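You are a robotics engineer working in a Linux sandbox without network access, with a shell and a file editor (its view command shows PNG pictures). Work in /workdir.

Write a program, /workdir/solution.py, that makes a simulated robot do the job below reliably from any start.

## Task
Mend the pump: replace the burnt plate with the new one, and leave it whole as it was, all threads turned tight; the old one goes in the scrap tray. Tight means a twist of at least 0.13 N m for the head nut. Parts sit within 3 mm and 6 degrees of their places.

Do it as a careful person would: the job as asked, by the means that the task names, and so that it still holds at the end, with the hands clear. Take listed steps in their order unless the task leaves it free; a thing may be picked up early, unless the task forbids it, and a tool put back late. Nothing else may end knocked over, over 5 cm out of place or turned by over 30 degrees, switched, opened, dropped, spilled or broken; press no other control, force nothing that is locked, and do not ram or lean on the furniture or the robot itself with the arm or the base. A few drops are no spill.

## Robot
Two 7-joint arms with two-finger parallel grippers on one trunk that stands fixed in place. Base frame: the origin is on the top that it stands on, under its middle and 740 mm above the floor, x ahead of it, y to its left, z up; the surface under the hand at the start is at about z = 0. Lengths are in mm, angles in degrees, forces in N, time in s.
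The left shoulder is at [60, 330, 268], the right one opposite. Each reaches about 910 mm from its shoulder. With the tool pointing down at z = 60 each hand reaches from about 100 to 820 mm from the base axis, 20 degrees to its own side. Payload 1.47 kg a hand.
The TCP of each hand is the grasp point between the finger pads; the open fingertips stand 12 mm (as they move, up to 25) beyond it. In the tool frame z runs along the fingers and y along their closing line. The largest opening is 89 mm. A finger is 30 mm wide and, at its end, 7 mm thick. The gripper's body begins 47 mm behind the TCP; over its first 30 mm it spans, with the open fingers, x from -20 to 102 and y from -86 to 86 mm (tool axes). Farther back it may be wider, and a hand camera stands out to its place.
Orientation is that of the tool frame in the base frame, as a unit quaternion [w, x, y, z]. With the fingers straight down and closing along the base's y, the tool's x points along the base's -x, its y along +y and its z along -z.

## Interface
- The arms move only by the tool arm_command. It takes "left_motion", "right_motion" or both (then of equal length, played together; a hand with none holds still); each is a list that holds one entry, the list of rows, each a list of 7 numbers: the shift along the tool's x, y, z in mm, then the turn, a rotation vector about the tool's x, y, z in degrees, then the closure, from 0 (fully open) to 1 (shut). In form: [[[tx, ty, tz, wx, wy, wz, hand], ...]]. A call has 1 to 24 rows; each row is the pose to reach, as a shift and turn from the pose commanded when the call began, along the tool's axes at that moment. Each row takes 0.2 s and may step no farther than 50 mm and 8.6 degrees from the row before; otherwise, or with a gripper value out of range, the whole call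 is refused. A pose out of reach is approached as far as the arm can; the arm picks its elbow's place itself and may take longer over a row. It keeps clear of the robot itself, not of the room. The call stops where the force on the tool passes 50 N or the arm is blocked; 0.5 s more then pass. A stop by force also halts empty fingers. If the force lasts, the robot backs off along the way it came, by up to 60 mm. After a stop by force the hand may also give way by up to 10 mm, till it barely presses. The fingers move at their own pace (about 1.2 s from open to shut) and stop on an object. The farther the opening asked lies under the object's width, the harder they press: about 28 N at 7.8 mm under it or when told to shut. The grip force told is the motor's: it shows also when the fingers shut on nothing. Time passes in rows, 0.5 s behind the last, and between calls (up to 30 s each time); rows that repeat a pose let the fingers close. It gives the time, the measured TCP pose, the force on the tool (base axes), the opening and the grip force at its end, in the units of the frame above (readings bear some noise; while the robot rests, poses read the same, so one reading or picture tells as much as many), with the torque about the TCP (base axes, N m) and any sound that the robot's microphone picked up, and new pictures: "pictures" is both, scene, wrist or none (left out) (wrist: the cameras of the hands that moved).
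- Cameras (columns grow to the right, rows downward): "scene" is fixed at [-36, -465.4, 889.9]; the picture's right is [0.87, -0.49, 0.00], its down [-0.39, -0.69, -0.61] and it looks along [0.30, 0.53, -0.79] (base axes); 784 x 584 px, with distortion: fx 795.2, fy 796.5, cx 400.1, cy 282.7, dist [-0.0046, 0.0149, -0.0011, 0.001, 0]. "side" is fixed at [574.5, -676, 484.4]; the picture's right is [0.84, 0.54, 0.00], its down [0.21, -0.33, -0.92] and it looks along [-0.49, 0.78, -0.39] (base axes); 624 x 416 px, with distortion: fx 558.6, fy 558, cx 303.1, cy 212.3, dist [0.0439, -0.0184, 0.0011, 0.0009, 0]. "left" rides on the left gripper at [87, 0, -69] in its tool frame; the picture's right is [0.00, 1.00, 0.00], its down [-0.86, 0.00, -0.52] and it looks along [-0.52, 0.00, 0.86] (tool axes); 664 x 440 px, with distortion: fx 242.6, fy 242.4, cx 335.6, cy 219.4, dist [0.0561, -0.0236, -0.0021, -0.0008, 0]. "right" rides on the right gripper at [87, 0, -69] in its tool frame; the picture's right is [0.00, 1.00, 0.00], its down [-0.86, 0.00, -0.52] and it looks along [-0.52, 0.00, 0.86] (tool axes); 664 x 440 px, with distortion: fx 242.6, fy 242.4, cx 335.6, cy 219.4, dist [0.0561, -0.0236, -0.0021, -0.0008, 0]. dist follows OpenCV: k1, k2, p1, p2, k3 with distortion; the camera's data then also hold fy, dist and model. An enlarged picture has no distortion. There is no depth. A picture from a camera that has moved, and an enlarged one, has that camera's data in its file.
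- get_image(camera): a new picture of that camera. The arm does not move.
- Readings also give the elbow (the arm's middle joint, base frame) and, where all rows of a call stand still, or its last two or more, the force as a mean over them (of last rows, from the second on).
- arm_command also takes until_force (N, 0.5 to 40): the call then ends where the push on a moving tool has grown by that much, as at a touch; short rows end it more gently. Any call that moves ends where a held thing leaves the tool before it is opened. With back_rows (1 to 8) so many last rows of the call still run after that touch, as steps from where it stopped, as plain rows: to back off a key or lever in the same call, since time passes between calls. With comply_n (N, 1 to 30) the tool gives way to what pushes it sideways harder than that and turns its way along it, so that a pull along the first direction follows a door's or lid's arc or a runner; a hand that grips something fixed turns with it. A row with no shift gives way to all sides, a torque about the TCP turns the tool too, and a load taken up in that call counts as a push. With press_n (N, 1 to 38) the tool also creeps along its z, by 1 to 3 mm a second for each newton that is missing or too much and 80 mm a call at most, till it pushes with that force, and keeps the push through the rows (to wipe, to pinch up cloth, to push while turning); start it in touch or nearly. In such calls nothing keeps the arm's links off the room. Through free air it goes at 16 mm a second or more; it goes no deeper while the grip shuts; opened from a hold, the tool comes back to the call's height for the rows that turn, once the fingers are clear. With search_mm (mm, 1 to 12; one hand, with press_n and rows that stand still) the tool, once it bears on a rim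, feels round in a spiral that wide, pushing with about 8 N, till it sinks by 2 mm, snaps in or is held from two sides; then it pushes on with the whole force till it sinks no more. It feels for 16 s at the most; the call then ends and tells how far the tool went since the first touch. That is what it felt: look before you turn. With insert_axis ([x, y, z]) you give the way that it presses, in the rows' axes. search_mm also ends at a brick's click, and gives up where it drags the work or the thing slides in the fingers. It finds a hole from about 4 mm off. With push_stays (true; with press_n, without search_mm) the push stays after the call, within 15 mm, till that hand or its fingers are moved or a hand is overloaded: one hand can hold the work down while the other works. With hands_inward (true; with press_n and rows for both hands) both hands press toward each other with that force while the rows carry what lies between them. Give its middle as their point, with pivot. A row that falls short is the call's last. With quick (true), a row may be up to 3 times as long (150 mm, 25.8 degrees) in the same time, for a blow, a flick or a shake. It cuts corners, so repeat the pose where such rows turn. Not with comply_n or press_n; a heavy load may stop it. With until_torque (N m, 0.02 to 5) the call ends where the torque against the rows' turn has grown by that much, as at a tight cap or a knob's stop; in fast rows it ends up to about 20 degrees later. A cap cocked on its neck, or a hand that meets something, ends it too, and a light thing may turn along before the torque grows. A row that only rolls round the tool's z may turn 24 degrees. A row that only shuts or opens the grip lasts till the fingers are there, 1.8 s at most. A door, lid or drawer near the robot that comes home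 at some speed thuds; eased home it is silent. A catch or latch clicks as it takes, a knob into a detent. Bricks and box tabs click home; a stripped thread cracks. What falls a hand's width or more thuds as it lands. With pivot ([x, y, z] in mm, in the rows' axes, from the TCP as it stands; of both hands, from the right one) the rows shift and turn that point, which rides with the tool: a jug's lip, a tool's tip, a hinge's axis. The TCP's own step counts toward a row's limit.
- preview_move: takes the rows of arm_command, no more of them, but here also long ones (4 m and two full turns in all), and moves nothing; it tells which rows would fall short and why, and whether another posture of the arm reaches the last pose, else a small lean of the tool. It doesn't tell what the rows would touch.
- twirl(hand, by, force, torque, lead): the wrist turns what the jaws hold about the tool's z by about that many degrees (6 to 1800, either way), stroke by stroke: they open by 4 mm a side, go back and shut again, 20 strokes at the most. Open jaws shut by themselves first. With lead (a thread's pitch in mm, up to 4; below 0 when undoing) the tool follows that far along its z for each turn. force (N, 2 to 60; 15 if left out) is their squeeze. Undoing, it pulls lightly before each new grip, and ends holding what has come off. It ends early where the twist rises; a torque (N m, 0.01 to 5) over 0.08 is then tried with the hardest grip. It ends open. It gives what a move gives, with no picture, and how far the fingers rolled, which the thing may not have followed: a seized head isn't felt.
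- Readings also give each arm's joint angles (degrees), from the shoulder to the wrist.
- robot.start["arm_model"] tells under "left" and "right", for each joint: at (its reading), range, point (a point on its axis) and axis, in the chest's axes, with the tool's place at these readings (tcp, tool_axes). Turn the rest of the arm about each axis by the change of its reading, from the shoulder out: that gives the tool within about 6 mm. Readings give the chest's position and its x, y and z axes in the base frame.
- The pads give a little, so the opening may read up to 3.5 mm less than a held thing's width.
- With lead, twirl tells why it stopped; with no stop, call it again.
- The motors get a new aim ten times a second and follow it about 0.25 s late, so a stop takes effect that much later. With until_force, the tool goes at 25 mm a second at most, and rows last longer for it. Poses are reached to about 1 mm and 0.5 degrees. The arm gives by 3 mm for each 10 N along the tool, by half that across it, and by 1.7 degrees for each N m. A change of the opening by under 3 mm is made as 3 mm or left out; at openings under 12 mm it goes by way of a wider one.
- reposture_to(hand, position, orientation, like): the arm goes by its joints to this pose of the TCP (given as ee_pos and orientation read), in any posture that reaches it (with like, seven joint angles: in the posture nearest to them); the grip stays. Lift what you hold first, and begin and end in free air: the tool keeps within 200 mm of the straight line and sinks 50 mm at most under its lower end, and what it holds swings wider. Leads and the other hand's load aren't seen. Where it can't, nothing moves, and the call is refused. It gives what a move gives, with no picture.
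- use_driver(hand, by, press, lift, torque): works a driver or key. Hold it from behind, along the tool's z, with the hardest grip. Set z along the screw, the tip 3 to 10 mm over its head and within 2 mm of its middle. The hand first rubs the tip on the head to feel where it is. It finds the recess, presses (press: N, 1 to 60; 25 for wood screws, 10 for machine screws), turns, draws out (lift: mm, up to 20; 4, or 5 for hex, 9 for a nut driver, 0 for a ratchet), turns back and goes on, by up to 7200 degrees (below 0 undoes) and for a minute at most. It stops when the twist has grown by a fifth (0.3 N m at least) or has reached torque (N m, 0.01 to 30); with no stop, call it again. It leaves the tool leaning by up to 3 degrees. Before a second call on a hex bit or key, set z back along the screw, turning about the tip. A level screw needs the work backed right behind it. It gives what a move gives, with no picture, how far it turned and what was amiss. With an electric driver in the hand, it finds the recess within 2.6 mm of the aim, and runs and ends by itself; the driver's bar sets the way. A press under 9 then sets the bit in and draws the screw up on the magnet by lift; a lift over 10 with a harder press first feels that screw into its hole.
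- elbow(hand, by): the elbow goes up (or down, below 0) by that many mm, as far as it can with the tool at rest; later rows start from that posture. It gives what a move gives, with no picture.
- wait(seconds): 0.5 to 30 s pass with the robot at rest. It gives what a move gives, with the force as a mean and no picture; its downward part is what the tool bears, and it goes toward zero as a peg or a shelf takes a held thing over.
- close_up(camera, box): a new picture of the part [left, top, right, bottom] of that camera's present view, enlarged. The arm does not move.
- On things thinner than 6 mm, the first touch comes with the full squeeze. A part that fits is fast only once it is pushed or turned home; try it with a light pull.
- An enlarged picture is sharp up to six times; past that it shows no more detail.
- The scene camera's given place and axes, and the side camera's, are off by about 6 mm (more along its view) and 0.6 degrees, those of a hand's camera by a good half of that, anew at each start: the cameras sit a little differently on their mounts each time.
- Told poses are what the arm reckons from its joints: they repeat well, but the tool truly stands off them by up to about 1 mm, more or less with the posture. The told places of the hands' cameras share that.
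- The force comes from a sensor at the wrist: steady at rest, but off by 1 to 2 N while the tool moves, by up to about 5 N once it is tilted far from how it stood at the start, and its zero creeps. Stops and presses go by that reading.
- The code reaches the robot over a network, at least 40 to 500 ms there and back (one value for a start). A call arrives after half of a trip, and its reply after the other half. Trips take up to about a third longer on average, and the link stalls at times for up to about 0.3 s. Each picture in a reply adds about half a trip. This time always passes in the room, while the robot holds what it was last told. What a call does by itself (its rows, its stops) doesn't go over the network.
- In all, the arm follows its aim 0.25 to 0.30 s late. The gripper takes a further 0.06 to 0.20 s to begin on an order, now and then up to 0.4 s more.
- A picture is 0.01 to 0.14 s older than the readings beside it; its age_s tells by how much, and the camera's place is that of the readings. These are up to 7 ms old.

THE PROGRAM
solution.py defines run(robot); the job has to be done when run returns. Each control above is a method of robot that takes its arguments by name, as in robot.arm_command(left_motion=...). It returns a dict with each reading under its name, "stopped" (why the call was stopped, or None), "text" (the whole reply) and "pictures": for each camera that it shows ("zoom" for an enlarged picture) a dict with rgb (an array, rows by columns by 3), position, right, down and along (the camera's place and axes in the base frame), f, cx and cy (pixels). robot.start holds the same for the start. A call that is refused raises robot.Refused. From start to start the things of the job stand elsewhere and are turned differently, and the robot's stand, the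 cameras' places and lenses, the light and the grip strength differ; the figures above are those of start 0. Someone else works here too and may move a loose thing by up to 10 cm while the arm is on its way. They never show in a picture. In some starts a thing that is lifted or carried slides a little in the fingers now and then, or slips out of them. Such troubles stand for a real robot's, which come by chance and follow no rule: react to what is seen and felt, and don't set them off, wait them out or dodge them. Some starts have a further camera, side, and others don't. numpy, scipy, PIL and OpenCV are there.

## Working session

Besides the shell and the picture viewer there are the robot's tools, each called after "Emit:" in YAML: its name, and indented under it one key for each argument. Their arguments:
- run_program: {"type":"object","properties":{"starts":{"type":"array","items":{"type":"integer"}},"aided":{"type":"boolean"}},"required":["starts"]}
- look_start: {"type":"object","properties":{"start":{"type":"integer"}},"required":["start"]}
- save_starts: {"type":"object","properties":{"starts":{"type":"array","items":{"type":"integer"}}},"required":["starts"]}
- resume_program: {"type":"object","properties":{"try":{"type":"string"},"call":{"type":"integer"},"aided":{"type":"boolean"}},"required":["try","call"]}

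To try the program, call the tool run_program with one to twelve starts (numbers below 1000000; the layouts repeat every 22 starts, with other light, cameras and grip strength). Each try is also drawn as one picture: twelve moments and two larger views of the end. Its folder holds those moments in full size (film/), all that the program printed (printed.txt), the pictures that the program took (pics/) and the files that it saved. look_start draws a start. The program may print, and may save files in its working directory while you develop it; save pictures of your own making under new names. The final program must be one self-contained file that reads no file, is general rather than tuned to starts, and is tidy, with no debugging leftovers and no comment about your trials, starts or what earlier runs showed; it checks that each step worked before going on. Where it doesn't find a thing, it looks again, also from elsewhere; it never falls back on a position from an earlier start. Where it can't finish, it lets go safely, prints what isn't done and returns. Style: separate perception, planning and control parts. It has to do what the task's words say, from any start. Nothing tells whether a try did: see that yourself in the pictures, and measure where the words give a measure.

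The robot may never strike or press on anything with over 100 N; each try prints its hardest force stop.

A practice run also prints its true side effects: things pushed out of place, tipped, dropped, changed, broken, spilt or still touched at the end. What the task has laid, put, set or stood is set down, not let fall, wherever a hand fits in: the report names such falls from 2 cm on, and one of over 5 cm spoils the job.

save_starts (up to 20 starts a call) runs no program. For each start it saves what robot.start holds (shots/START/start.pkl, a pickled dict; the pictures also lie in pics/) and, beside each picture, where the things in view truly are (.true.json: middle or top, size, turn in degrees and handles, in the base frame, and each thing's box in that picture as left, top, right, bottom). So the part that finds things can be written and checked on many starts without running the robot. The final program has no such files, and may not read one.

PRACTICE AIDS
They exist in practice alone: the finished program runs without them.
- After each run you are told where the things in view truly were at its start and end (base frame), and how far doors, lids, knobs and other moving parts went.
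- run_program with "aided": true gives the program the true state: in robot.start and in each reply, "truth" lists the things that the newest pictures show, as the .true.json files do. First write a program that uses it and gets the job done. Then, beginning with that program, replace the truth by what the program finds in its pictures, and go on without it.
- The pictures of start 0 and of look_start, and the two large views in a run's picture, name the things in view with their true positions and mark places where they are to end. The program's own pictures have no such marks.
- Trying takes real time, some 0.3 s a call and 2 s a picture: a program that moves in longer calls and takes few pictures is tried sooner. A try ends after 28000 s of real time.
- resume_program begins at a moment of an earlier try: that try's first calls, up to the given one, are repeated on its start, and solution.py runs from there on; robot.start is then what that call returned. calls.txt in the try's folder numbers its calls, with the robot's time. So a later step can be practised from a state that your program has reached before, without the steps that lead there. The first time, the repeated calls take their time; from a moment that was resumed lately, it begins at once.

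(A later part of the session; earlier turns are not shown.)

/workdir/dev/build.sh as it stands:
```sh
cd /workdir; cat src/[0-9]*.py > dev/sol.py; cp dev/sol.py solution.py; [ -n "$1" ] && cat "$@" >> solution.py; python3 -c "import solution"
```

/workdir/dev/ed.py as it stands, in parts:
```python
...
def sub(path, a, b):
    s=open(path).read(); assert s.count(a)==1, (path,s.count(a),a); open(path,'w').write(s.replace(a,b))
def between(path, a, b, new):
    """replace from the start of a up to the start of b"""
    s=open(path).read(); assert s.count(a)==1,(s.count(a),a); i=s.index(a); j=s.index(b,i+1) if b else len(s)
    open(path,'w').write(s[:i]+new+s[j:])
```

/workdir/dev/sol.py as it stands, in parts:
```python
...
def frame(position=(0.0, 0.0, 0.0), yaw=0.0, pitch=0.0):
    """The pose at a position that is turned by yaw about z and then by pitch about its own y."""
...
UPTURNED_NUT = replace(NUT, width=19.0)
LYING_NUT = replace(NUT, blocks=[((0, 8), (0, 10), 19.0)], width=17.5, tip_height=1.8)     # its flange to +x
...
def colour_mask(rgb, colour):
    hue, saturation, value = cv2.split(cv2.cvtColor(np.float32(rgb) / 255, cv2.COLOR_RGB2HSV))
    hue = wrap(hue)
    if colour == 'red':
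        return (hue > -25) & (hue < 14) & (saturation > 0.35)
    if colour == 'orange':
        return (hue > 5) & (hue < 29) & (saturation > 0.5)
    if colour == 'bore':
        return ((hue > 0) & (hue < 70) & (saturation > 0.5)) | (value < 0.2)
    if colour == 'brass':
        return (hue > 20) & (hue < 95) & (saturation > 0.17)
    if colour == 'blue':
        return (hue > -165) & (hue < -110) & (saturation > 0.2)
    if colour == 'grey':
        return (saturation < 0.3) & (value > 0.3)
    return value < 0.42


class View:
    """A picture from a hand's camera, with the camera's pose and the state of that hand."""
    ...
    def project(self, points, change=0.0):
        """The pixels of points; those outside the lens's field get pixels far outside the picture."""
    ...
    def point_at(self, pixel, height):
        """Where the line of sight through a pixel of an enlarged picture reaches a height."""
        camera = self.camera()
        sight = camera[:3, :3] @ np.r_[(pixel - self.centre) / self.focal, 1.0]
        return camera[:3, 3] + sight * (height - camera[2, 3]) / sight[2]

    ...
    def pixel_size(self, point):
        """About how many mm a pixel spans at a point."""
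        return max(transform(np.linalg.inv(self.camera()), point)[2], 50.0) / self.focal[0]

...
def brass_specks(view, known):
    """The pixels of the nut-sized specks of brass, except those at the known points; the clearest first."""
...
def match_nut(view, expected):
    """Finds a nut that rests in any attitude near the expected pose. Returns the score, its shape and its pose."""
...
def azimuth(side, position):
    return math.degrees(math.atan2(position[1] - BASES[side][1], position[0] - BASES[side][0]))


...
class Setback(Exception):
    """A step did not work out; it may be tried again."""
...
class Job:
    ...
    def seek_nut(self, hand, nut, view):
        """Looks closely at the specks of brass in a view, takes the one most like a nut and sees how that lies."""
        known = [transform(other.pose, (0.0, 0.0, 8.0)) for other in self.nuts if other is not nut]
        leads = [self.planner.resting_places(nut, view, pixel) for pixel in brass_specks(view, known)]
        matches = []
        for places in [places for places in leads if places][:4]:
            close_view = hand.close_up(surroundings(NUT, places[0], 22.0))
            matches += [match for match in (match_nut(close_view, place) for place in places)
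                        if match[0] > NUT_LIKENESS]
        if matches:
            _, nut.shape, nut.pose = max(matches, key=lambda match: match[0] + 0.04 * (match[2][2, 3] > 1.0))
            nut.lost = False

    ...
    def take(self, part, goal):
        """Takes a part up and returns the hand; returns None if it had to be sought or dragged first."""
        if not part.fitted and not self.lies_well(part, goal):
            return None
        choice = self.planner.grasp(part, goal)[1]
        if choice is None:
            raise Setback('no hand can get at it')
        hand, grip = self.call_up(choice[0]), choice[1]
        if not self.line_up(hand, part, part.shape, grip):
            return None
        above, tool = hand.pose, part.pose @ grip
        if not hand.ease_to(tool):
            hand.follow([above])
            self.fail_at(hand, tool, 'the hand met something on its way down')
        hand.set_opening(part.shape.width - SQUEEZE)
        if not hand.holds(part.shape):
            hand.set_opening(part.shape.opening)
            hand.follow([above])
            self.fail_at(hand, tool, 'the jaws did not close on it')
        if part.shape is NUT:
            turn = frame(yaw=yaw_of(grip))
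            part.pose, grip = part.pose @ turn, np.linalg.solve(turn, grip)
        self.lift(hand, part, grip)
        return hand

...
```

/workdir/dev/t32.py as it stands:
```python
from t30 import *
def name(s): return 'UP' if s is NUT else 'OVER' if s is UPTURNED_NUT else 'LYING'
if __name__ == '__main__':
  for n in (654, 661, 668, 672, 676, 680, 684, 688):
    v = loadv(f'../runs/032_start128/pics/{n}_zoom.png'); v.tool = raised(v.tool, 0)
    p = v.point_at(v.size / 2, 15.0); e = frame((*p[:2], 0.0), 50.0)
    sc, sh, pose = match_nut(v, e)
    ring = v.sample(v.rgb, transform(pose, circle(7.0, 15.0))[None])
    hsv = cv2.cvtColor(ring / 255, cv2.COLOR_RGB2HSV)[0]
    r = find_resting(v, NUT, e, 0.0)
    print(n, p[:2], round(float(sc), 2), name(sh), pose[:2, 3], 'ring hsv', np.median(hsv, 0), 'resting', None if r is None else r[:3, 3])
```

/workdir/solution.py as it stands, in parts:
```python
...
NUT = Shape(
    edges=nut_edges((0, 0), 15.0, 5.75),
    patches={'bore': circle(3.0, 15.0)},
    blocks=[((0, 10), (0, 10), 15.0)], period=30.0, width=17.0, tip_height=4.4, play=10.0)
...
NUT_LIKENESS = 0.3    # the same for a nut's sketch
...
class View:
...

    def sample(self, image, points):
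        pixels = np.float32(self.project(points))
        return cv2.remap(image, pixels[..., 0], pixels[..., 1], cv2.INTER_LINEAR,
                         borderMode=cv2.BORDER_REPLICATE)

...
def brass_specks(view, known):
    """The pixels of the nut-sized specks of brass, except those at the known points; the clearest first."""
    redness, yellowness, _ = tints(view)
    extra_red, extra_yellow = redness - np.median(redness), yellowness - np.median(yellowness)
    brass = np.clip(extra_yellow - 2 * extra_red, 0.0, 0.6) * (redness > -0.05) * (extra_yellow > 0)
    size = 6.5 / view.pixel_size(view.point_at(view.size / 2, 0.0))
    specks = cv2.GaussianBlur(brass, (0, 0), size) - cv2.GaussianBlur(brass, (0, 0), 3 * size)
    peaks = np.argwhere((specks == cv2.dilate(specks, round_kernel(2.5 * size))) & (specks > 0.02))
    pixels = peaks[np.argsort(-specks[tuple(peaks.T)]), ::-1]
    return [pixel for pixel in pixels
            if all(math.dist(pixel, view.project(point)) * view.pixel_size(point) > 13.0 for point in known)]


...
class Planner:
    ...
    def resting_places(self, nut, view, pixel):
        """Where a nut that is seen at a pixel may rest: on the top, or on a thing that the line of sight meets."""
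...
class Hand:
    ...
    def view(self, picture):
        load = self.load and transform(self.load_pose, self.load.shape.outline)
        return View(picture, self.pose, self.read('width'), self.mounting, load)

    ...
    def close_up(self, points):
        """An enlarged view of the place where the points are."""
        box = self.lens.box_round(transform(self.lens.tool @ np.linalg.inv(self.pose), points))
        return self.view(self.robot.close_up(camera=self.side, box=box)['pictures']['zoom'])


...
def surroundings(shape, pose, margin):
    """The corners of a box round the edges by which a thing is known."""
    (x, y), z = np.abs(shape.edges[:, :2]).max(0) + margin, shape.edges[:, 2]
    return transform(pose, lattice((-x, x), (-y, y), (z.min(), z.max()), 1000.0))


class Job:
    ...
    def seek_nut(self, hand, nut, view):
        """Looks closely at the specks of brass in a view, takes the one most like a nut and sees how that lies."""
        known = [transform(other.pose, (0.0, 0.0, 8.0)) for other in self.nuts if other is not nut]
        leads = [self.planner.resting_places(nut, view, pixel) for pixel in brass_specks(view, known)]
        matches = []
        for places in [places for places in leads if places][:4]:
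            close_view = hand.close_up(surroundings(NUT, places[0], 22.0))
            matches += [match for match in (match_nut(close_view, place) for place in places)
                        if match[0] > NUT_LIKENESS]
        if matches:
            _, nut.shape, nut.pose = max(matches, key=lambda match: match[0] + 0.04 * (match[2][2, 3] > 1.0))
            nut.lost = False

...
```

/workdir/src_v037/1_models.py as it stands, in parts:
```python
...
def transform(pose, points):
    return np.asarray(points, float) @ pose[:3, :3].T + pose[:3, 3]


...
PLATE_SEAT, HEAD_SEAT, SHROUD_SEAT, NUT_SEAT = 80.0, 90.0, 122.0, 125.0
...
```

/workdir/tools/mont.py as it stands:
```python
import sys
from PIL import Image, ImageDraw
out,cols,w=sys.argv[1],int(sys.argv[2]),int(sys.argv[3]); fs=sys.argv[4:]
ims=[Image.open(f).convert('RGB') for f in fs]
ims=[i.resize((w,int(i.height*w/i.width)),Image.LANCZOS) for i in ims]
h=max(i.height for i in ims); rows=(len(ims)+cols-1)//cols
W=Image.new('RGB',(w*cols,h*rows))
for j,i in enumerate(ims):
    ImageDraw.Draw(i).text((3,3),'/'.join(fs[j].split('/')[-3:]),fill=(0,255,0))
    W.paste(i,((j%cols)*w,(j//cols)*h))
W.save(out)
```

```bash
cd /workdir/dev && cat t35.py | head -40; ls ../runs/*/v*_match.pkl | wc -l; cat > t36.py <<'EOF'
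import json, sys, numpy as np, cv2
from sol import *
import sol
P='../runs/037_start143/pics/'
def load(n, P=P):
    d=json.load(open(f'{P}{n}_zoom.json')); d['rgb']=cv2.imread(f'{P}{n}_zoom.png')[...,::-1]
    cam=frame(d['position']); cam[:3,:3]=np.column_stack([d['right'],d['down'],d['along']])
    # tool from camera
    T=frame((87,0,-69)); T[:3,:3]=np.column_stack([[0,1,0],[-0.856,0,-0.517],[-0.517,0,0.856]])
    return View(d, cam@np.linalg.inv(T), 88.0, np.zeros(6))
def name(s): return 'LYING' if s is LYING_NUT else 'UPT' if s is UPTURNED_NUT else 'NUT'
if __name__=='__main__':
  for n,levels in ((374,[0,8,12,80,90,120,125,126,141]),(375,[0])):
    v=load(n)
    for lv in levels:
        p=v.point_at(v.size/2, lv+8.0)
        sc,sh,pose=match_nut(v, frame((*p[:2],lv), azimuth('right',p)))
        print(n,lv,np.round(p),round(sc,3),name(sh),np.round(pose[:3,3]))
    cv2.imwrite(f'../view/b{n}.png', np.hstack([v.rgb[...,::-1], np.dstack([colour_mask(v.rgb,'brass')*255]*3)]))
EOF
python3 t36.py; cd ..; python3 tools/mont.py view/m143b.png 1 1000 view/b374.png view/b375.png
```

```text
from t32 import *
import re
# the saved views: what the wider mask changes, from the later runs
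m1 = sol.colour_mask
def m0(rgb, colour):
    if colour != 'brass': return m1(rgb, colour)
    h, s, v = cv2.split(cv2.cvtColor(np.float32(rgb) / 255, cv2.COLOR_RGB2HSV)); return (h > 22) & (h < 66) & (s > 0.2)
same = 0
for f in sorted(glob.glob('../runs/03*/v*_match.pkl') + glob.glob('../runs/027*/v*_match.pkl')):
    d, exp = pickle.load(open(f, 'rb')); v = View.__new__(View); v.__dict__.update(d); v.rgb = np.float32(v.rgb)
    sol.colour_mask = m0; a = match_nut(v, exp); sol.colour_mask = m1; b = match_nut(v, exp)
    if (a[0] > .3) == (b[0] > .3) and (a[1] is b[1] or b[0] < .3): same += 1
    else: print(f[8:], round(float(a[0]), 2), name(a[1]), '->', round(float(b[0]), 2), name(b[1]), flush=True)
print('same', same)
414
374 0 [ 252. -261.    8.] 0.359 UPT [ 252. -258.    0.]
374 8 [ 252. -256.   16.] 0.386 UPT [ 252. -254.    8.]
374 12 [ 252. -254.   20.] 0.397 UPT [ 252. -251.   12.]
374 80 [ 249. -214.   88.] 0.316 LYING [ 249. -211.   80.]
374 90 [ 248. -208.   98.] 0.314 NUT [ 248. -204.   90.]
374 120 [ 247. -190.  128.] 0.258 LYING [ 261. -185.  120.]
374 125 [ 247. -187.  133.] 0.249 LYING [ 260. -182.  125.]
374 126 [ 247. -186.  134.] 0.244 LYING [ 260. -182.  126.]
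374 141 [ 246. -178.  149.] 0.21 UPT [ 247. -179.  141.]
375 0 [ 157. -111.    8.] 0.246 LYING [ 161. -114.    0.][ WARN:0@9.429] global loadsave.cpp:1063 imwrite_ Unsupported depth image for selected encoder is fallbacked to CV_8U.
```

View /workdir/view/m143b.png

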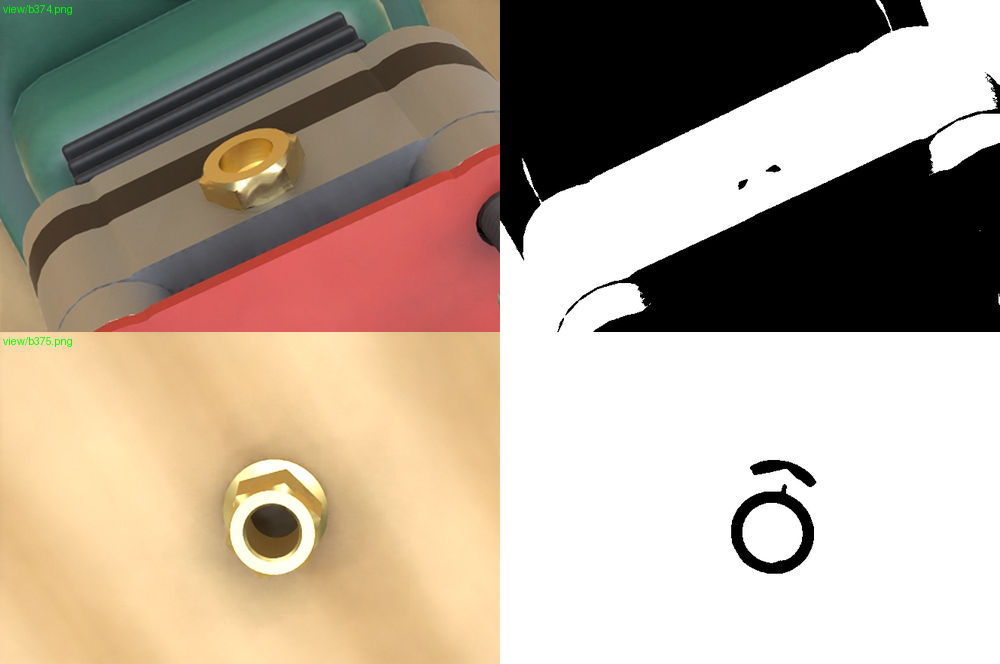

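```bash
cd /workdir && sed -n 380,470p src/2_perception.py; sed -n 95,256p src/1_models.py
```

```text
MAP_CELL = 5.0
MAP_X, MAP_Y = np.arange(-150.0, 651.0, MAP_CELL), np.arange(-900.0, 901.0, MAP_CELL)
MAP_POINTS = np.dstack([*np.meshgrid(MAP_X, MAP_Y, indexing='ij'), np.zeros((len(MAP_X), len(MAP_Y)))])
LOWEST_CLUTTER, TALLEST_CLUTTER = 60.0, 280.0


def map_cells(points):
    """The indices into a map for points."""
    cells = np.rint((points[..., :2] - [MAP_X[0], MAP_Y[0]]) / MAP_CELL).astype(int)
    return np.clip(cells[..., 0], 0, len(MAP_X) - 1), np.clip(cells[..., 1], 0, len(MAP_Y) - 1)


def map_disc(centre, radius):
    return np.linalg.norm(MAP_POINTS[..., :2] - centre, axis=2) <= radius


def round_kernel(radius):
    return cv2.getStructuringElement(cv2.MORPH_ELLIPSE, (2 * round(radius) + 1,) * 2)


def bare_top_masks(views):
    """For each view of one camera, the pixels that have the colour of the top between the arms."""
    colours = [np.dstack([redness - 0.3 * yellowness, yellowness, brightness])
               for redness, yellowness, brightness in map(tints, views)]
    points = lattice((120, 400), (-330, 330), (0, 0), 15.0)[None]
    usual = np.median(np.vstack([view.sample(colour, points)[view.shows(points)]
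                                 for view, colour in zip(views, colours)]), 0)
    return [np.uint8(np.all((colour - usual > [-0.09, -0.17, -0.9]) & (colour - usual < [0.09, 0.3, 0.75]), 2))
            for colour in colours]


def thing_heights(things, margin, points=MAP_POINTS):
    """How high the things, taken wider by a margin, stand at the points."""
    heights = np.zeros(points.shape[:-1], np.float32)
    for thing in things:
        local = np.abs(transform(np.linalg.inv(upright(thing.pose)), points))
        for x, y, height in thing.shape.blocks:
            inside = np.all([(local[..., axis] <= high + margin) & (local[..., axis] >= (low and low - margin))
                             for axis, (low, high) in enumerate((x, y))], 0)
            heights[inside] = np.maximum(heights[inside], thing.pose[2, 3] + height)
    return heights


def clutter_heights(views_by_camera, things):
    """A map of how high all that is not one of the things may stand. Lines of sight to the top carve it."""
    heights = np.full(MAP_POINTS.shape[:2], TALLEST_CLUTTER, np.float32)
    for views in views_by_camera:
        for view, mask in zip(views, bare_top_masks(views)):
            for thing in things:
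                mask |= cv2.dilate(view.silhouette(transform(thing.pose, thing.shape.outline)), round_kernel(7))
            mask = cv2.morphologyEx(mask, cv2.MORPH_OPEN, round_kernel(7))
            for level in np.arange(0.0, TALLEST_CLUTTER, 20.0):
                points = MAP_POINTS + [0.0, 0.0, level]
                heights[view.shows(points) & (view.sample(mask, points) > 0) & (heights > level)] = level
    for centre in [MAST[0][0], *BASES.values()]:
        heights[map_disc(centre, 100.0)] = 0.0
    heights = cv2.morphologyEx(heights, cv2.MORPH_OPEN, round_kernel(1))
    heights = cv2.morphologyEx(heights, cv2.MORPH_CLOSE, round_kernel(4))
    # Other furniture may have the top's colour. Well ahead of the robot it shows where the top itself ends.
    bare = np.mean(heights[(MAP_X > 330.0) & (MAP_X < 450.0)] == 0, 0) > 0.5
    heights[:, ~(np.maximum.accumulate(bare) & np.maximum.accumulate(bare[::-1])[::-1])] = TALLEST_CLUTTER
    return np.where(heights > 0, np.maximum(heights, LOWEST_CLUTTER), heights)
TRAY_INSIDE = np.array([82.0, 64.5])      # half its length and half its width

# An edge point is a row (x, y, z, normal x, normal y, side); the side says from where it can be seen.
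ANY_SIDE, FAR_SIDE, NEAR_SIDE = 0, -1, 1


def arc(centre, radius, z, side=ANY_SIDE, span=(0.0, 360.0)):
    count = round(math.radians(span[1] - span[0]) * radius)
    angles = np.radians(np.linspace(*span, count, endpoint=False))
    normals = np.c_[np.cos(angles), np.sin(angles)]
    return np.c_[centre + radius * normals, np.full(count, z), normals, np.full(count, side)]


def circle(radius, z):
    return arc((0.0, 0.0), radius, z)[:, :3]


def line(start, end, z, side=ANY_SIDE):
    """A straight edge whose normal points to its right."""
    along = np.subtract(end, start, dtype=float)
    length = np.linalg.norm(along)
    points = start + np.outer(np.linspace(0.08, 0.92, math.ceil(length / 2)), along)
    return np.c_[points, np.tile([z, along[1] / length, -along[0] / length, side], (len(points), 1))]


def rectangle(x, y, z):
    corners = [(x[0], y[0]), (x[1], y[0]), (x[1], y[1]), (x[0], y[1])]
    return np.vstack([line(a, b, z) for a, b in zip(corners, corners[1:] + corners[:1])])


def fourfold(rows):
    """Edge points or plain points together with their mirror images about x and y."""
    signs = [np.array([sx, sy, 1, sx, sy, 1])[:rows.shape[1]] for sx, sy in product((1, -1), (1, -1))]
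    return np.vstack([rows * sign for sign in signs])


def flange_sides(z, side):
    return fourfold(np.vstack([line((59, 0), (59, 28), z, side), line((32, 26), (0, 26), z, side)]))


def flange_edges(thickness):
    """The edges of a flat part with four bored lugs."""
    edges = [fourfold(arc(STUDS[0], 5.75, thickness))]
    for z, side in ((thickness, FAR_SIDE), (0.0, NEAR_SIDE)):
        edges += [flange_sides(z, side), fourfold(arc(STUDS[0], 12.5, z, side, (-5.0, 190.0)))]
    return np.vstack(edges)


def slot_edges(z):
    return np.vstack([rectangle((x - 1.6, x + 1.6), (-11, 11), z) for x in (-12, -4, 4, 12)])


def nut_edges(centre, z, bore):
    return np.vstack([arc(centre, bore, z), arc(centre, 8.22, z)])


def area(x, y, z):
    return fourfold(lattice(x, y, (z, z), 3.0))


def flange_blocks(height):
    return [((0, 59), (0, 26), height), ((35, 59), (21, 45), height)]


@dataclass(eq=False)
class Shape:
    """A kind of thing: how to know it in a picture, the room that it takes and how it is gripped."""
    edges: np.ndarray
    patches: dict                 # colour name -> level points that have this colour
    blocks: list                  # (x range, y range, height) in one quarter; the others mirror it
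    period: float = 180.0         # the turn from one way to grip it to the next
    width: float = 0.0            # between the faces that are gripped
    tip_height: float = 0.0       # of the fingertips over its underside
    play: float = 0.0             # how far the grip may lie off its middle

    @property
    def height(self):
        return max(block[2] for block in self.blocks)

    @property
    def radius(self):
        return max(math.hypot(x[1], y[1]) for x, y, _ in self.blocks)

    @property
    def opening(self):
        """To which the jaws are set to come round it or to leave it."""
        return self.width + min(20.0, 0.65 * self.width)

    @cached_property
    def underside(self):
        return np.vstack([fourfold(lattice(x, y, (0, 0), 7.0)) for x, y, _ in self.blocks])

    def lowest(self, pose):
        """The height of its lowest point at a pose."""
        return float(transform(pose, self.underside)[:, 2].min())

    @cached_property
    def outline(self):
        """Points on its underside and on its top."""
        return np.vstack([fourfold(lattice(x, y, (0, z), 200.0)) for x, y, z in self.blocks] + [self.underside])


NUT = Shape(
    edges=nut_edges((0, 0), 15.0, 5.75),
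    patches={'bore': circle(3.0, 15.0)},
    blocks=[((0, 10), (0, 10), 15.0)], period=30.0, width=17.0, tip_height=4.4, play=10.0)
UPTURNED_NUT = replace(NUT, width=19.0)
LYING_NUT = replace(NUT, blocks=[((0, 8), (0, 10), 19.0)], width=17.5, tip_height=1.8)     # its flange to +x
TUMBLED_NUTS = (UPTURNED_NUT, LYING_NUT)
NUT_SHAPES = (NUT, *TUMBLED_NUTS)
SHROUD = Shape(
    edges=np.vstack([flange_edges(3.0), slot_edges(22.0)]),
    patches={'red': area((38, 56), (0, 22), 3.0)},
    blocks=flange_blocks(3.0) + [((0, 20), (0, 17), 22.0)], width=34.0, tip_height=6.0, play=4.0)
HEAD = Shape(
    edges=np.vstack([fourfold(arc(STUDS[0], radius, 32.0)) for radius in (5.75, 12.0)]
                    + [rectangle((x - 1.5, x + 1.5), (-25, 25), 32.0) for x in range(-28, 29, 8)]),
    patches={'grey': fourfold(arc(STUDS[0], 9.0, 32.0)[:, :3])},
    blocks=flange_blocks(32.0) + [((59, 65), (0, 9), 18.0)], width=52.0, tip_height=6.4, play=8.0)
NEW_PLATE = Shape(
    edges=np.vstack([flange_edges(10.0), fourfold(rectangle((9, 42), (6.5, 15.5), 10.0))]),
    patches={'blue': area((18, 39), (9, 13), 10.0), 'grey': area((0, 54), (0, 3), 10.0)},
    blocks=flange_blocks(10.0), width=52.0, tip_height=1.8, play=12.0)
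BURNT_PLATE = Shape(
    edges=np.vstack([flange_edges(10.0), fourfold(rectangle((9, 24), (6.5, 15.5), 10.0))]),
    patches={'dark': area((0, 54), (0, 22), 10.0)},
    blocks=flange_blocks(10.0), width=52.0, tip_height=1.8, play=12.0)
TRAY = Shape(
    edges=rectangle((-85, 85), (-67.5, 67.5), 22.0),
    patches={'orange': np.vstack([area((66, 80), (0, 62), 22.0), area((0, 66), (50, 62), 22.0)])},
    blocks=[((0, 85), (64, 68), 22.0), ((81, 85), (0, 68), 22.0), ((0, 85), (0, 68), TRAY_FLOOR)])
PUMP = Shape(
    edges=np.vstack([nut_edges(stud, 140.0, 5.3) for stud in STUDS]
                    + [slot_edges(144.0), flange_sides(125.0, FAR_SIDE)]),
    patches={'red': area((38, 56), (0, 18), 125.0)},
    blocks=[((0, 83), (0, 52), 8.0), ((66, 78), (36, 48), 14.0), ((0, 78), (0, 32), 66.0),
            ((42, 52), (28, 38), STUD_TOP)] + flange_blocks(PLATE_SEAT))

NUT_FLANGE = np.vstack([circle(10.5, 0.0), circle(10.5, 1.6)])
NUT_HEXAGON = np.vstack([transform(frame(yaw=yaw), [(9.8, 0.0, 1.6), (9.8, 0.0, 14.2), (8.6, 0.0, 15.0)])
                         for yaw in range(0, 360, 60)])
# The ways in which a nut can rest: the shape that it then has, that shape's turn, and the nut's pose in it.
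NUT_ATTITUDES = ([(NUT, yaw, frame()) for yaw in range(-30, 30, 15)]
                 + [(UPTURNED_NUT, 0, frame((0.0, 0.0, 15.0), roll, 180.0)) for roll in range(0, 60, 15)]
                 + [(LYING_NUT, yaw, frame((7.0, 0.0, 10.5), 0.0, -tilt) @ frame(yaw=roll))
                    for yaw in range(0, 360, 10) for tilt, roll in ((98.0, 30.0), (91.0, 45.0))])


@dataclass(eq=False)
class Thing:
    name: str
    shape: Shape
    pose: np.ndarray              # where it was last known to rest
    seat: np.ndarray = None       # where it belongs on the pump
    fitted: bool = False          # whether it sits there now
    lost: bool = False            # whether it has left that place and has not been seen since
    searches: int = 0             # how often it has been looked for


BASES = {'left': np.array([60.0, 330.0]), 'right': np.array([60.0, -330.0])}
OUTWARD = {'left': 1.0, 'right': -1.0}        # along y
SHOULDER_HEIGHT = 268.0
```

```bash
cd /workdir && cat dev/e27.py; cat dev/t32.py | head -30; cat dev/ed.py; grep -n "'brass'" src/*.py
```

```text
def run(robot):
    global _LOG
    _LOG = open('log.txt', 'w')
    r = _Proxy(robot); job = Job(r); P = job.planner; rng = np.random.default_rng(int(abs(robot.start['left_ee_pos'][0]) * 10))
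    job.insist(job.survey); job.insist(job.measure_pump); nut = job.nuts[0]
    def true():
        t = [x for x in (robot.get_image(camera='scene').get('truth') or []) + (robot.get_image(camera=P.main_side).get('truth') or []) if x['name'] == 'head nut' and x['centre'][2] < 120]
        return t and ([round(a) for a in t[0]['centre']], t[0]['tilt'])
    job.bring(nut, ASIDE)
    for k in range(4):
        try:
            h = None
            while h is None: job.free_hands(); h = job.take(nut, None)
            h.check_load()
            h.follow([raised(h.pose, 40.0) @ frame(pitch=rng.choice([-1, 1]) * rng.uniform(5, 16))]); h.set_opening(40.0); h.set_opening(8.0); r.wait(seconds=1.5)
            n0 = _N[0]; print('dropped', k, true())
            job.bring(nut, ASIDE); print('  ->', true(), _N[0] - n0, 'calls')
        except Setback as e: print('FAILED', k, e, true())
        except Exception: print(traceback.format_exc()[-700:]); break
    try: job.leave()
    except Setback as e: print(e)
TRIES = 10
from t30 import *
def name(s): return 'UP' if s is NUT else 'OVER' if s is UPTURNED_NUT else 'LYING'
if __name__ == '__main__':
  for n in (654, 661, 668, 672, 676, 680, 684, 688):
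    v = loadv(f'../runs/032_start128/pics/{n}_zoom.png'); v.tool = raised(v.tool, 0)
    p = v.point_at(v.size / 2, 15.0); e = frame((*p[:2], 0.0), 50.0)
    sc, sh, pose = match_nut(v, e)
    ring = v.sample(v.rgb, transform(pose, circle(7.0, 15.0))[None])
    hsv = cv2.cvtColor(ring / 255, cv2.COLOR_RGB2HSV)[0]
    r = find_resting(v, NUT, e, 0.0)
    print(n, p[:2], round(float(sc), 2), name(sh), pose[:2, 3], 'ring hsv', np.median(hsv, 0), 'resting', None if r is None else r[:3, 3])
C='/workdir/src/4_control.py'; J='/workdir/src/5_job.py'; P='/workdir/src/3_planning.py'; M='/workdir/src/1_models.py'; V='/workdir/src/2_perception.py'
def sub(path, a, b):
    s=open(path).read(); assert s.count(a)==1, (path,s.count(a),a); open(path,'w').write(s.replace(a,b))
def between(path, a, b, new):
    """replace from the start of a up to the start of b"""
    s=open(path).read(); assert s.count(a)==1,(s.count(a),a); i=s.index(a); j=s.index(b,i+1) if b else len(s)
    open(path,'w').write(s[:i]+new+s[j:])
src/2_perception.py:21:    if colour == 'brass':
src/2_perception.py:344:    brass, matches = np.float32(colour_mask(view.rgb, 'brass')), []
```

```bash
cd /workdir/dev && cat > e_.py <<'EOF'
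from ed import *
sub(V, """        return (hue > 20) & (hue < 95) & (saturation > 0.17)
""", """        glare = (value > 0.96) & (saturation < 0.17)
        return ((hue > 20) & (hue < 95) & (saturation > 0.17)) | glare
""")
sub(J, """        known = [transform(other.pose, (0.0, 0.0, 8.0)) for other in self.nuts if other is not nut]
""", """        known = [transform(other.pose, (0.0, 0.0, 8.0)) for other in self.nuts if other is not nut]
        known += list(transform(self.head.pose, HEAD_PORTS))
""")
sub(J, """        if choice is None:
            raise Setback('no hand can get at it')
""", """        if choice is None:
            part.lost = not part.fitted
            raise Setback('no hand can get at it where it seems to be')
""")
sub(M, """TRAY_INSIDE = np.array""", """HEAD_PORTS = np.array([(62.0, 0.0, 9.0), (-62.0, 0.0, 9.0)])      # of brass, like the nuts
TRAY_INSIDE = np.array""")
EOF
python3 e_.py && sed -n 84,98p ../src/1_models.py && cd .. && cat src/[0-9]*.py > dev/sol.py && cd dev && python3 t36.py 2>/dev/null && cat > t37.py <<'EOF'
from t36 import *
import glob, pickle
from multiprocessing import Pool
m1 = sol.colour_mask
def m0(rgb, colour):
    if colour != 'brass': return m1(rgb, colour)
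    h, s, v = cv2.split(cv2.cvtColor(np.float32(rgb) / 255, cv2.COLOR_RGB2HSV)); return (h > 20) & (h < 95) & (s > 0.17)
def f(fn):
    d, exp = pickle.load(open(fn, 'rb')); v = View.__new__(View); v.__dict__.update(d); v.rgb = np.float32(v.rgb)
    if np.array_equal(m0(v.rgb,'brass'), m1(v.rgb,'brass')): return None
    sol.colour_mask = m0; a = match_nut(v, exp); sol.colour_mask = m1; b = match_nut(v, exp)
    return fn[8:], round(float(a[0]), 2), name(a[1]), round(float(b[0]), 2), name(b[1])
if __name__=='__main__':
    # the port's place
    v=load(374); pump=frame((250,-270,0),-90)
    for p in transform(pump@frame((0,0,HEAD_SEAT)), HEAD_PORTS): print(p, v.project(p), v.size/2, v.pixel_size(p))
    v=load(373); known=[(323,-106,8),(384,-345,8),(370,-405,8)]
    for k in (known, known+list(transform(pump@frame((0,0,HEAD_SEAT)), HEAD_PORTS))):
        print([np.round(v.point_at(p,8.0)[:2]).tolist() for p in brass_specks(v,np.array(k,float))][:6])
    with Pool(4) as p: R=p.map(f, sorted(glob.glob('../runs/*/v*_match.pkl')))
    R=[r for r in R if r]; print(len(R))
    for r in R:
        if r[1]!=r[3] or r[2]!=r[4]: print(r)
EOF
nproc; timeout 550 python3 t37.py | head -70
```

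```text
# ======================================================================================================
# What the things and the robot look like
# ======================================================================================================

STUDS = np.array([(47.0, 33.0), (-47.0, -33.0), (47.0, -33.0), (-47.0, 33.0)])    # in crosswise order
STUD_TOP = 136.5
THREAD_PITCH = 1.5
PLATE_SEAT, HEAD_SEAT, SHROUD_SEAT, NUT_SEAT = 80.0, 90.0, 122.0, 125.0
TRAY_FLOOR = 4.0
HEAD_PORTS = np.array([(62.0, 0.0, 9.0), (-62.0, 0.0, 9.0)])      # of brass, like the nuts
TRAY_INSIDE = np.array([82.0, 64.5])      # half its length and half its width

# An edge point is a row (x, y, z, normal x, normal y, side); the side says from where it can be seen.
374 0 [ 252. -261.    8.] 0.359 UPT [ 252. -258.    0.]
374 8 [ 252. -256.   16.] 0.386 UPT [ 252. -254.    8.]
374 12 [ 252. -254.   20.] 0.397 UPT [ 252. -251.   12.]
374 80 [ 249. -214.   88.] 0.316 LYING [ 249. -211.   80.]
374 90 [ 248. -208.   98.] 0.314 NUT [ 248. -204.   90.]
374 120 [ 247. -190.  128.] 0.258 LYING [ 261. -185.  120.]
374 125 [ 247. -187.  133.] 0.249 LYING [ 260. -182.  125.]
374 126 [ 247. -186.  134.] 0.244 LYING [ 260. -182.  126.]
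374 141 [ 246. -178.  149.] 0.21 UPT [ 247. -179.  141.]
375 0 [ 157. -111.    8.] 0.626 NUT [ 158. -118.    0.]
2
[ 250. -332.   99.] [635.63879134 840.38999421] [332.  220.5] 0.15590207145778998
[ 250. -208.   99.] [347.72383708 219.17625148] [332.  220.5] 0.1336184041563338
[[252.0, -260.0], [420.0, -131.0], [394.0, -211.0], [160.0, -113.0], [399.0, -168.0]]
[[420.0, -131.0], [394.0, -211.0], [160.0, -113.0], [399.0, -168.0]]
221
('025_start23/v301_match.pkl', 0.3, 'LYING', 0.49, 'LYING')
('025_start23/v651_match.pkl', 0.33, 'LYING', 0.43, 'LYING')
('025_start28/v544_match.pkl', 0.45, 'NUT', 0.77, 'UPT')
('025_start30/v477_match.pkl', 0.39, 'LYING', 0.49, 'LYING')
('025_start33/v267_match.pkl', 0.08, 'LYING', 0.09, 'LYING')
('033_start123/v244_match.pkl', 0.12, 'LYING', 0.13, 'LYING')
('033_start123/v275_match.pkl', 0.16, 'NUT', 0.17, 'NUT')
('033_start123/v322_match.pkl', 0.38, 'LYING', 0.48, 'LYING')
('033_start123/v342_match.pkl', 0.37, 'LYING', 0.38, 'NUT')
('033_start124/v194_match.pkl', 0.17, 'NUT', 0.19, 'UPT')
('033_start124/v242_match.pkl', 0.1, 'LYING', 0.11, 'LYING')
('033_start124/v292_match.pkl', 0.55, 'UPT', 0.69, 'NUT')
('033_start127/v127_match.pkl', 0.15, 'LYING', 0.81, 'UPT')
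('033_start127/v239_match.pkl', 0.21, 'UPT', 0.25, 'UPT')
```

```bash
cd /workdir && python3 tools/mont.py view/m143c.png 4 360 runs/025_start28/v544_match.png runs/033_start123/v342_match.png runs/033_start124/v292_match.png runs/033_start127/v127_match.png; for x in "025_start28 544" "033_start123 342" "033_start124 292" "033_start127 127"; do set -- $x; grep -m2 "# $2 match" runs/$1/log.txt | cut -c1-200; done
```

```text
  # 544 match exp [ 452.14 -241.61    0.     12.35    0.  ] 0.3 LYING_NUT [ 453.93 -244.42    0.     72.35    0.  ] TRUE [263.0, -254.0, 8.0] 143.0 0
  # 342 match exp [ 149.83 -228.27    0.     48.55    0.  ] 0.37 LYING_NUT [ 154.6  -238.46    0.   -131.45    0.  ] TRUE [217.0, -267.0, 133.0] -90.0 0
  # 292 match exp [323.   -41.5    0.    47.65   0.  ] 0.55 UPTURNED_NUT [321.16 -44.81   0.    47.65   0.  ] TRUE [319.0, -45.0, 8.0] 161.0 0
  # 127 match exp [352.19  -4.97   0.    48.05   0.  ] 0.15 LYING_NUT [352.37   1.01   0.   108.05   0.  ] TRUE [354.0, -4.0, 8.0] -138.0 180
```

View /workdir/view/m143c.png

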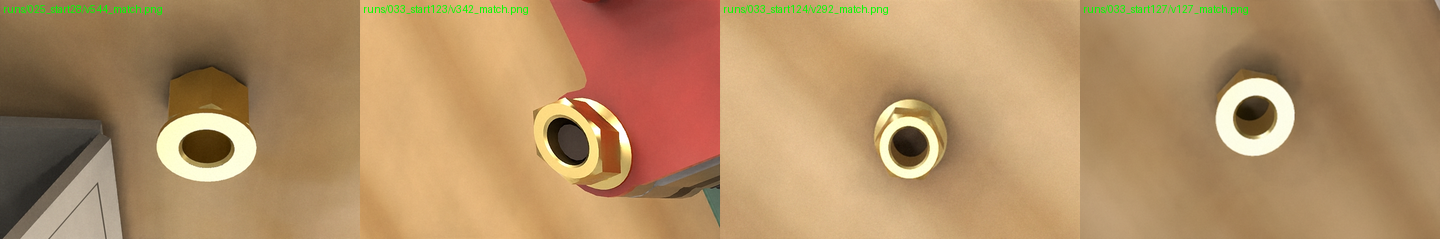

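```bash
cd /workdir/dev && cat > e_.py <<'EOF'
from ed import *
sub(V, """    pixels = peaks[np.argsort(-specks[tuple(peaks.T)]), ::-1]
    return [pixel for pixel in pixels
            if all(math.dist(pixel, view.project(point)) * view.pixel_size(point) > 13.0 for point in known)]
""", """    return [pixel for pixel in peaks[np.argsort(-specks[tuple(peaks.T)]), ::-1] if view.is_apart(pixel, known)]
""")
sub(V, """    def sample(self, image, points):
""", """    def is_apart(self, pixel, points):
        \"\"\"Whether a pixel shows something else than the nut-sized things at the points.\"\"\"
        return all(math.dist(pixel, self.project(point)) * self.pixel_size(point) > 13.0 for point in points)

    def sample(self, image, points):
""")
between(J, """        known = [transform(other.pose, (0.0, 0.0, 8.0))""", """        if matches:
""", """        known = [transform(other.pose, NUT_MIDDLE) for other in self.nuts if other is not nut]
        known += list(transform(self.head.pose, HEAD_PORTS))
        leads = [self.planner.resting_places(nut, view, pixel) for pixel in brass_specks(view, known)]
        matches = []
        for places in [places for places in leads if places][:4]:
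            close_view = hand.close_up(surroundings(NUT, places[0], 22.0))
            for score, shape, pose in (match_nut(close_view, place) for place in places):
                if score > NUT_LIKENESS and close_view.is_apart(close_view.project(transform(pose, NUT_MIDDLE)), known):
                    matches.append((score, shape, pose))
""")
sub(J, """            for score, shape, pose in (match_nut(close_view, place) for place in places):
                if score > NUT_LIKENESS and close_view.is_apart(close_view.project(transform(pose, NUT_MIDDLE)), known):
                    matches.append((score, shape, pose))
""", """            for score, shape, pose in (match_nut(close_view, place) for place in places):
                pixel = close_view.project(transform(pose, NUT_MIDDLE))
                if score > NUT_LIKENESS and close_view.is_apart(pixel, known):
                    matches.append((score, shape, pose))
""")
sub(M, """HEAD_PORTS = np""", """NUT_MIDDLE = (0.0, 0.0, 8.0)
HEAD_PORTS = np""")
EOF
python3 e_.py && cd .. && sh dev/build.sh && sed -n '/def seek_nut/,/def lies_otherwise/p' solution.py && awk 'length>118' solution.py | wc -l && python3 -m pyflakes solution.py 2>&1 | head; cd dev; timeout 100 python3 - <<'EOF'
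from t36 import *
import pickle
d, exp = pickle.load(open('../runs/033_start123/v342_match.pkl','rb')); v = View.__new__(View); v.__dict__.update(d); v.rgb=np.float32(v.rgb)
sc,sh,pose=match_nut(v,exp); print(sc, v.is_apart(v.project(transform(pose,NUT_MIDDLE)), [np.array([217.,-267,133])]))
EOF
```

```text
    def seek_nut(self, hand, nut, view):
        """Looks closely at the specks of brass in a view, takes the one most like a nut and sees how that lies."""
        known = [transform(other.pose, NUT_MIDDLE) for other in self.nuts if other is not nut]
        known += list(transform(self.head.pose, HEAD_PORTS))
        leads = [self.planner.resting_places(nut, view, pixel) for pixel in brass_specks(view, known)]
        matches = []
        for places in [places for places in leads if places][:4]:
            close_view = hand.close_up(surroundings(NUT, places[0], 22.0))
            for score, shape, pose in (match_nut(close_view, place) for place in places):
                pixel = close_view.project(transform(pose, NUT_MIDDLE))
                if score > NUT_LIKENESS and close_view.is_apart(pixel, known):
                    matches.append((score, shape, pose))
        if matches:
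            _, nut.shape, nut.pose = max(matches, key=lambda match: match[0] + 0.04 * (match[2][2, 3] > 1.0))
            nut.lost = False

    def lies_otherwise(self, hand, nut):
0
python3.13: No module named pyflakes
0.37982333 False
```

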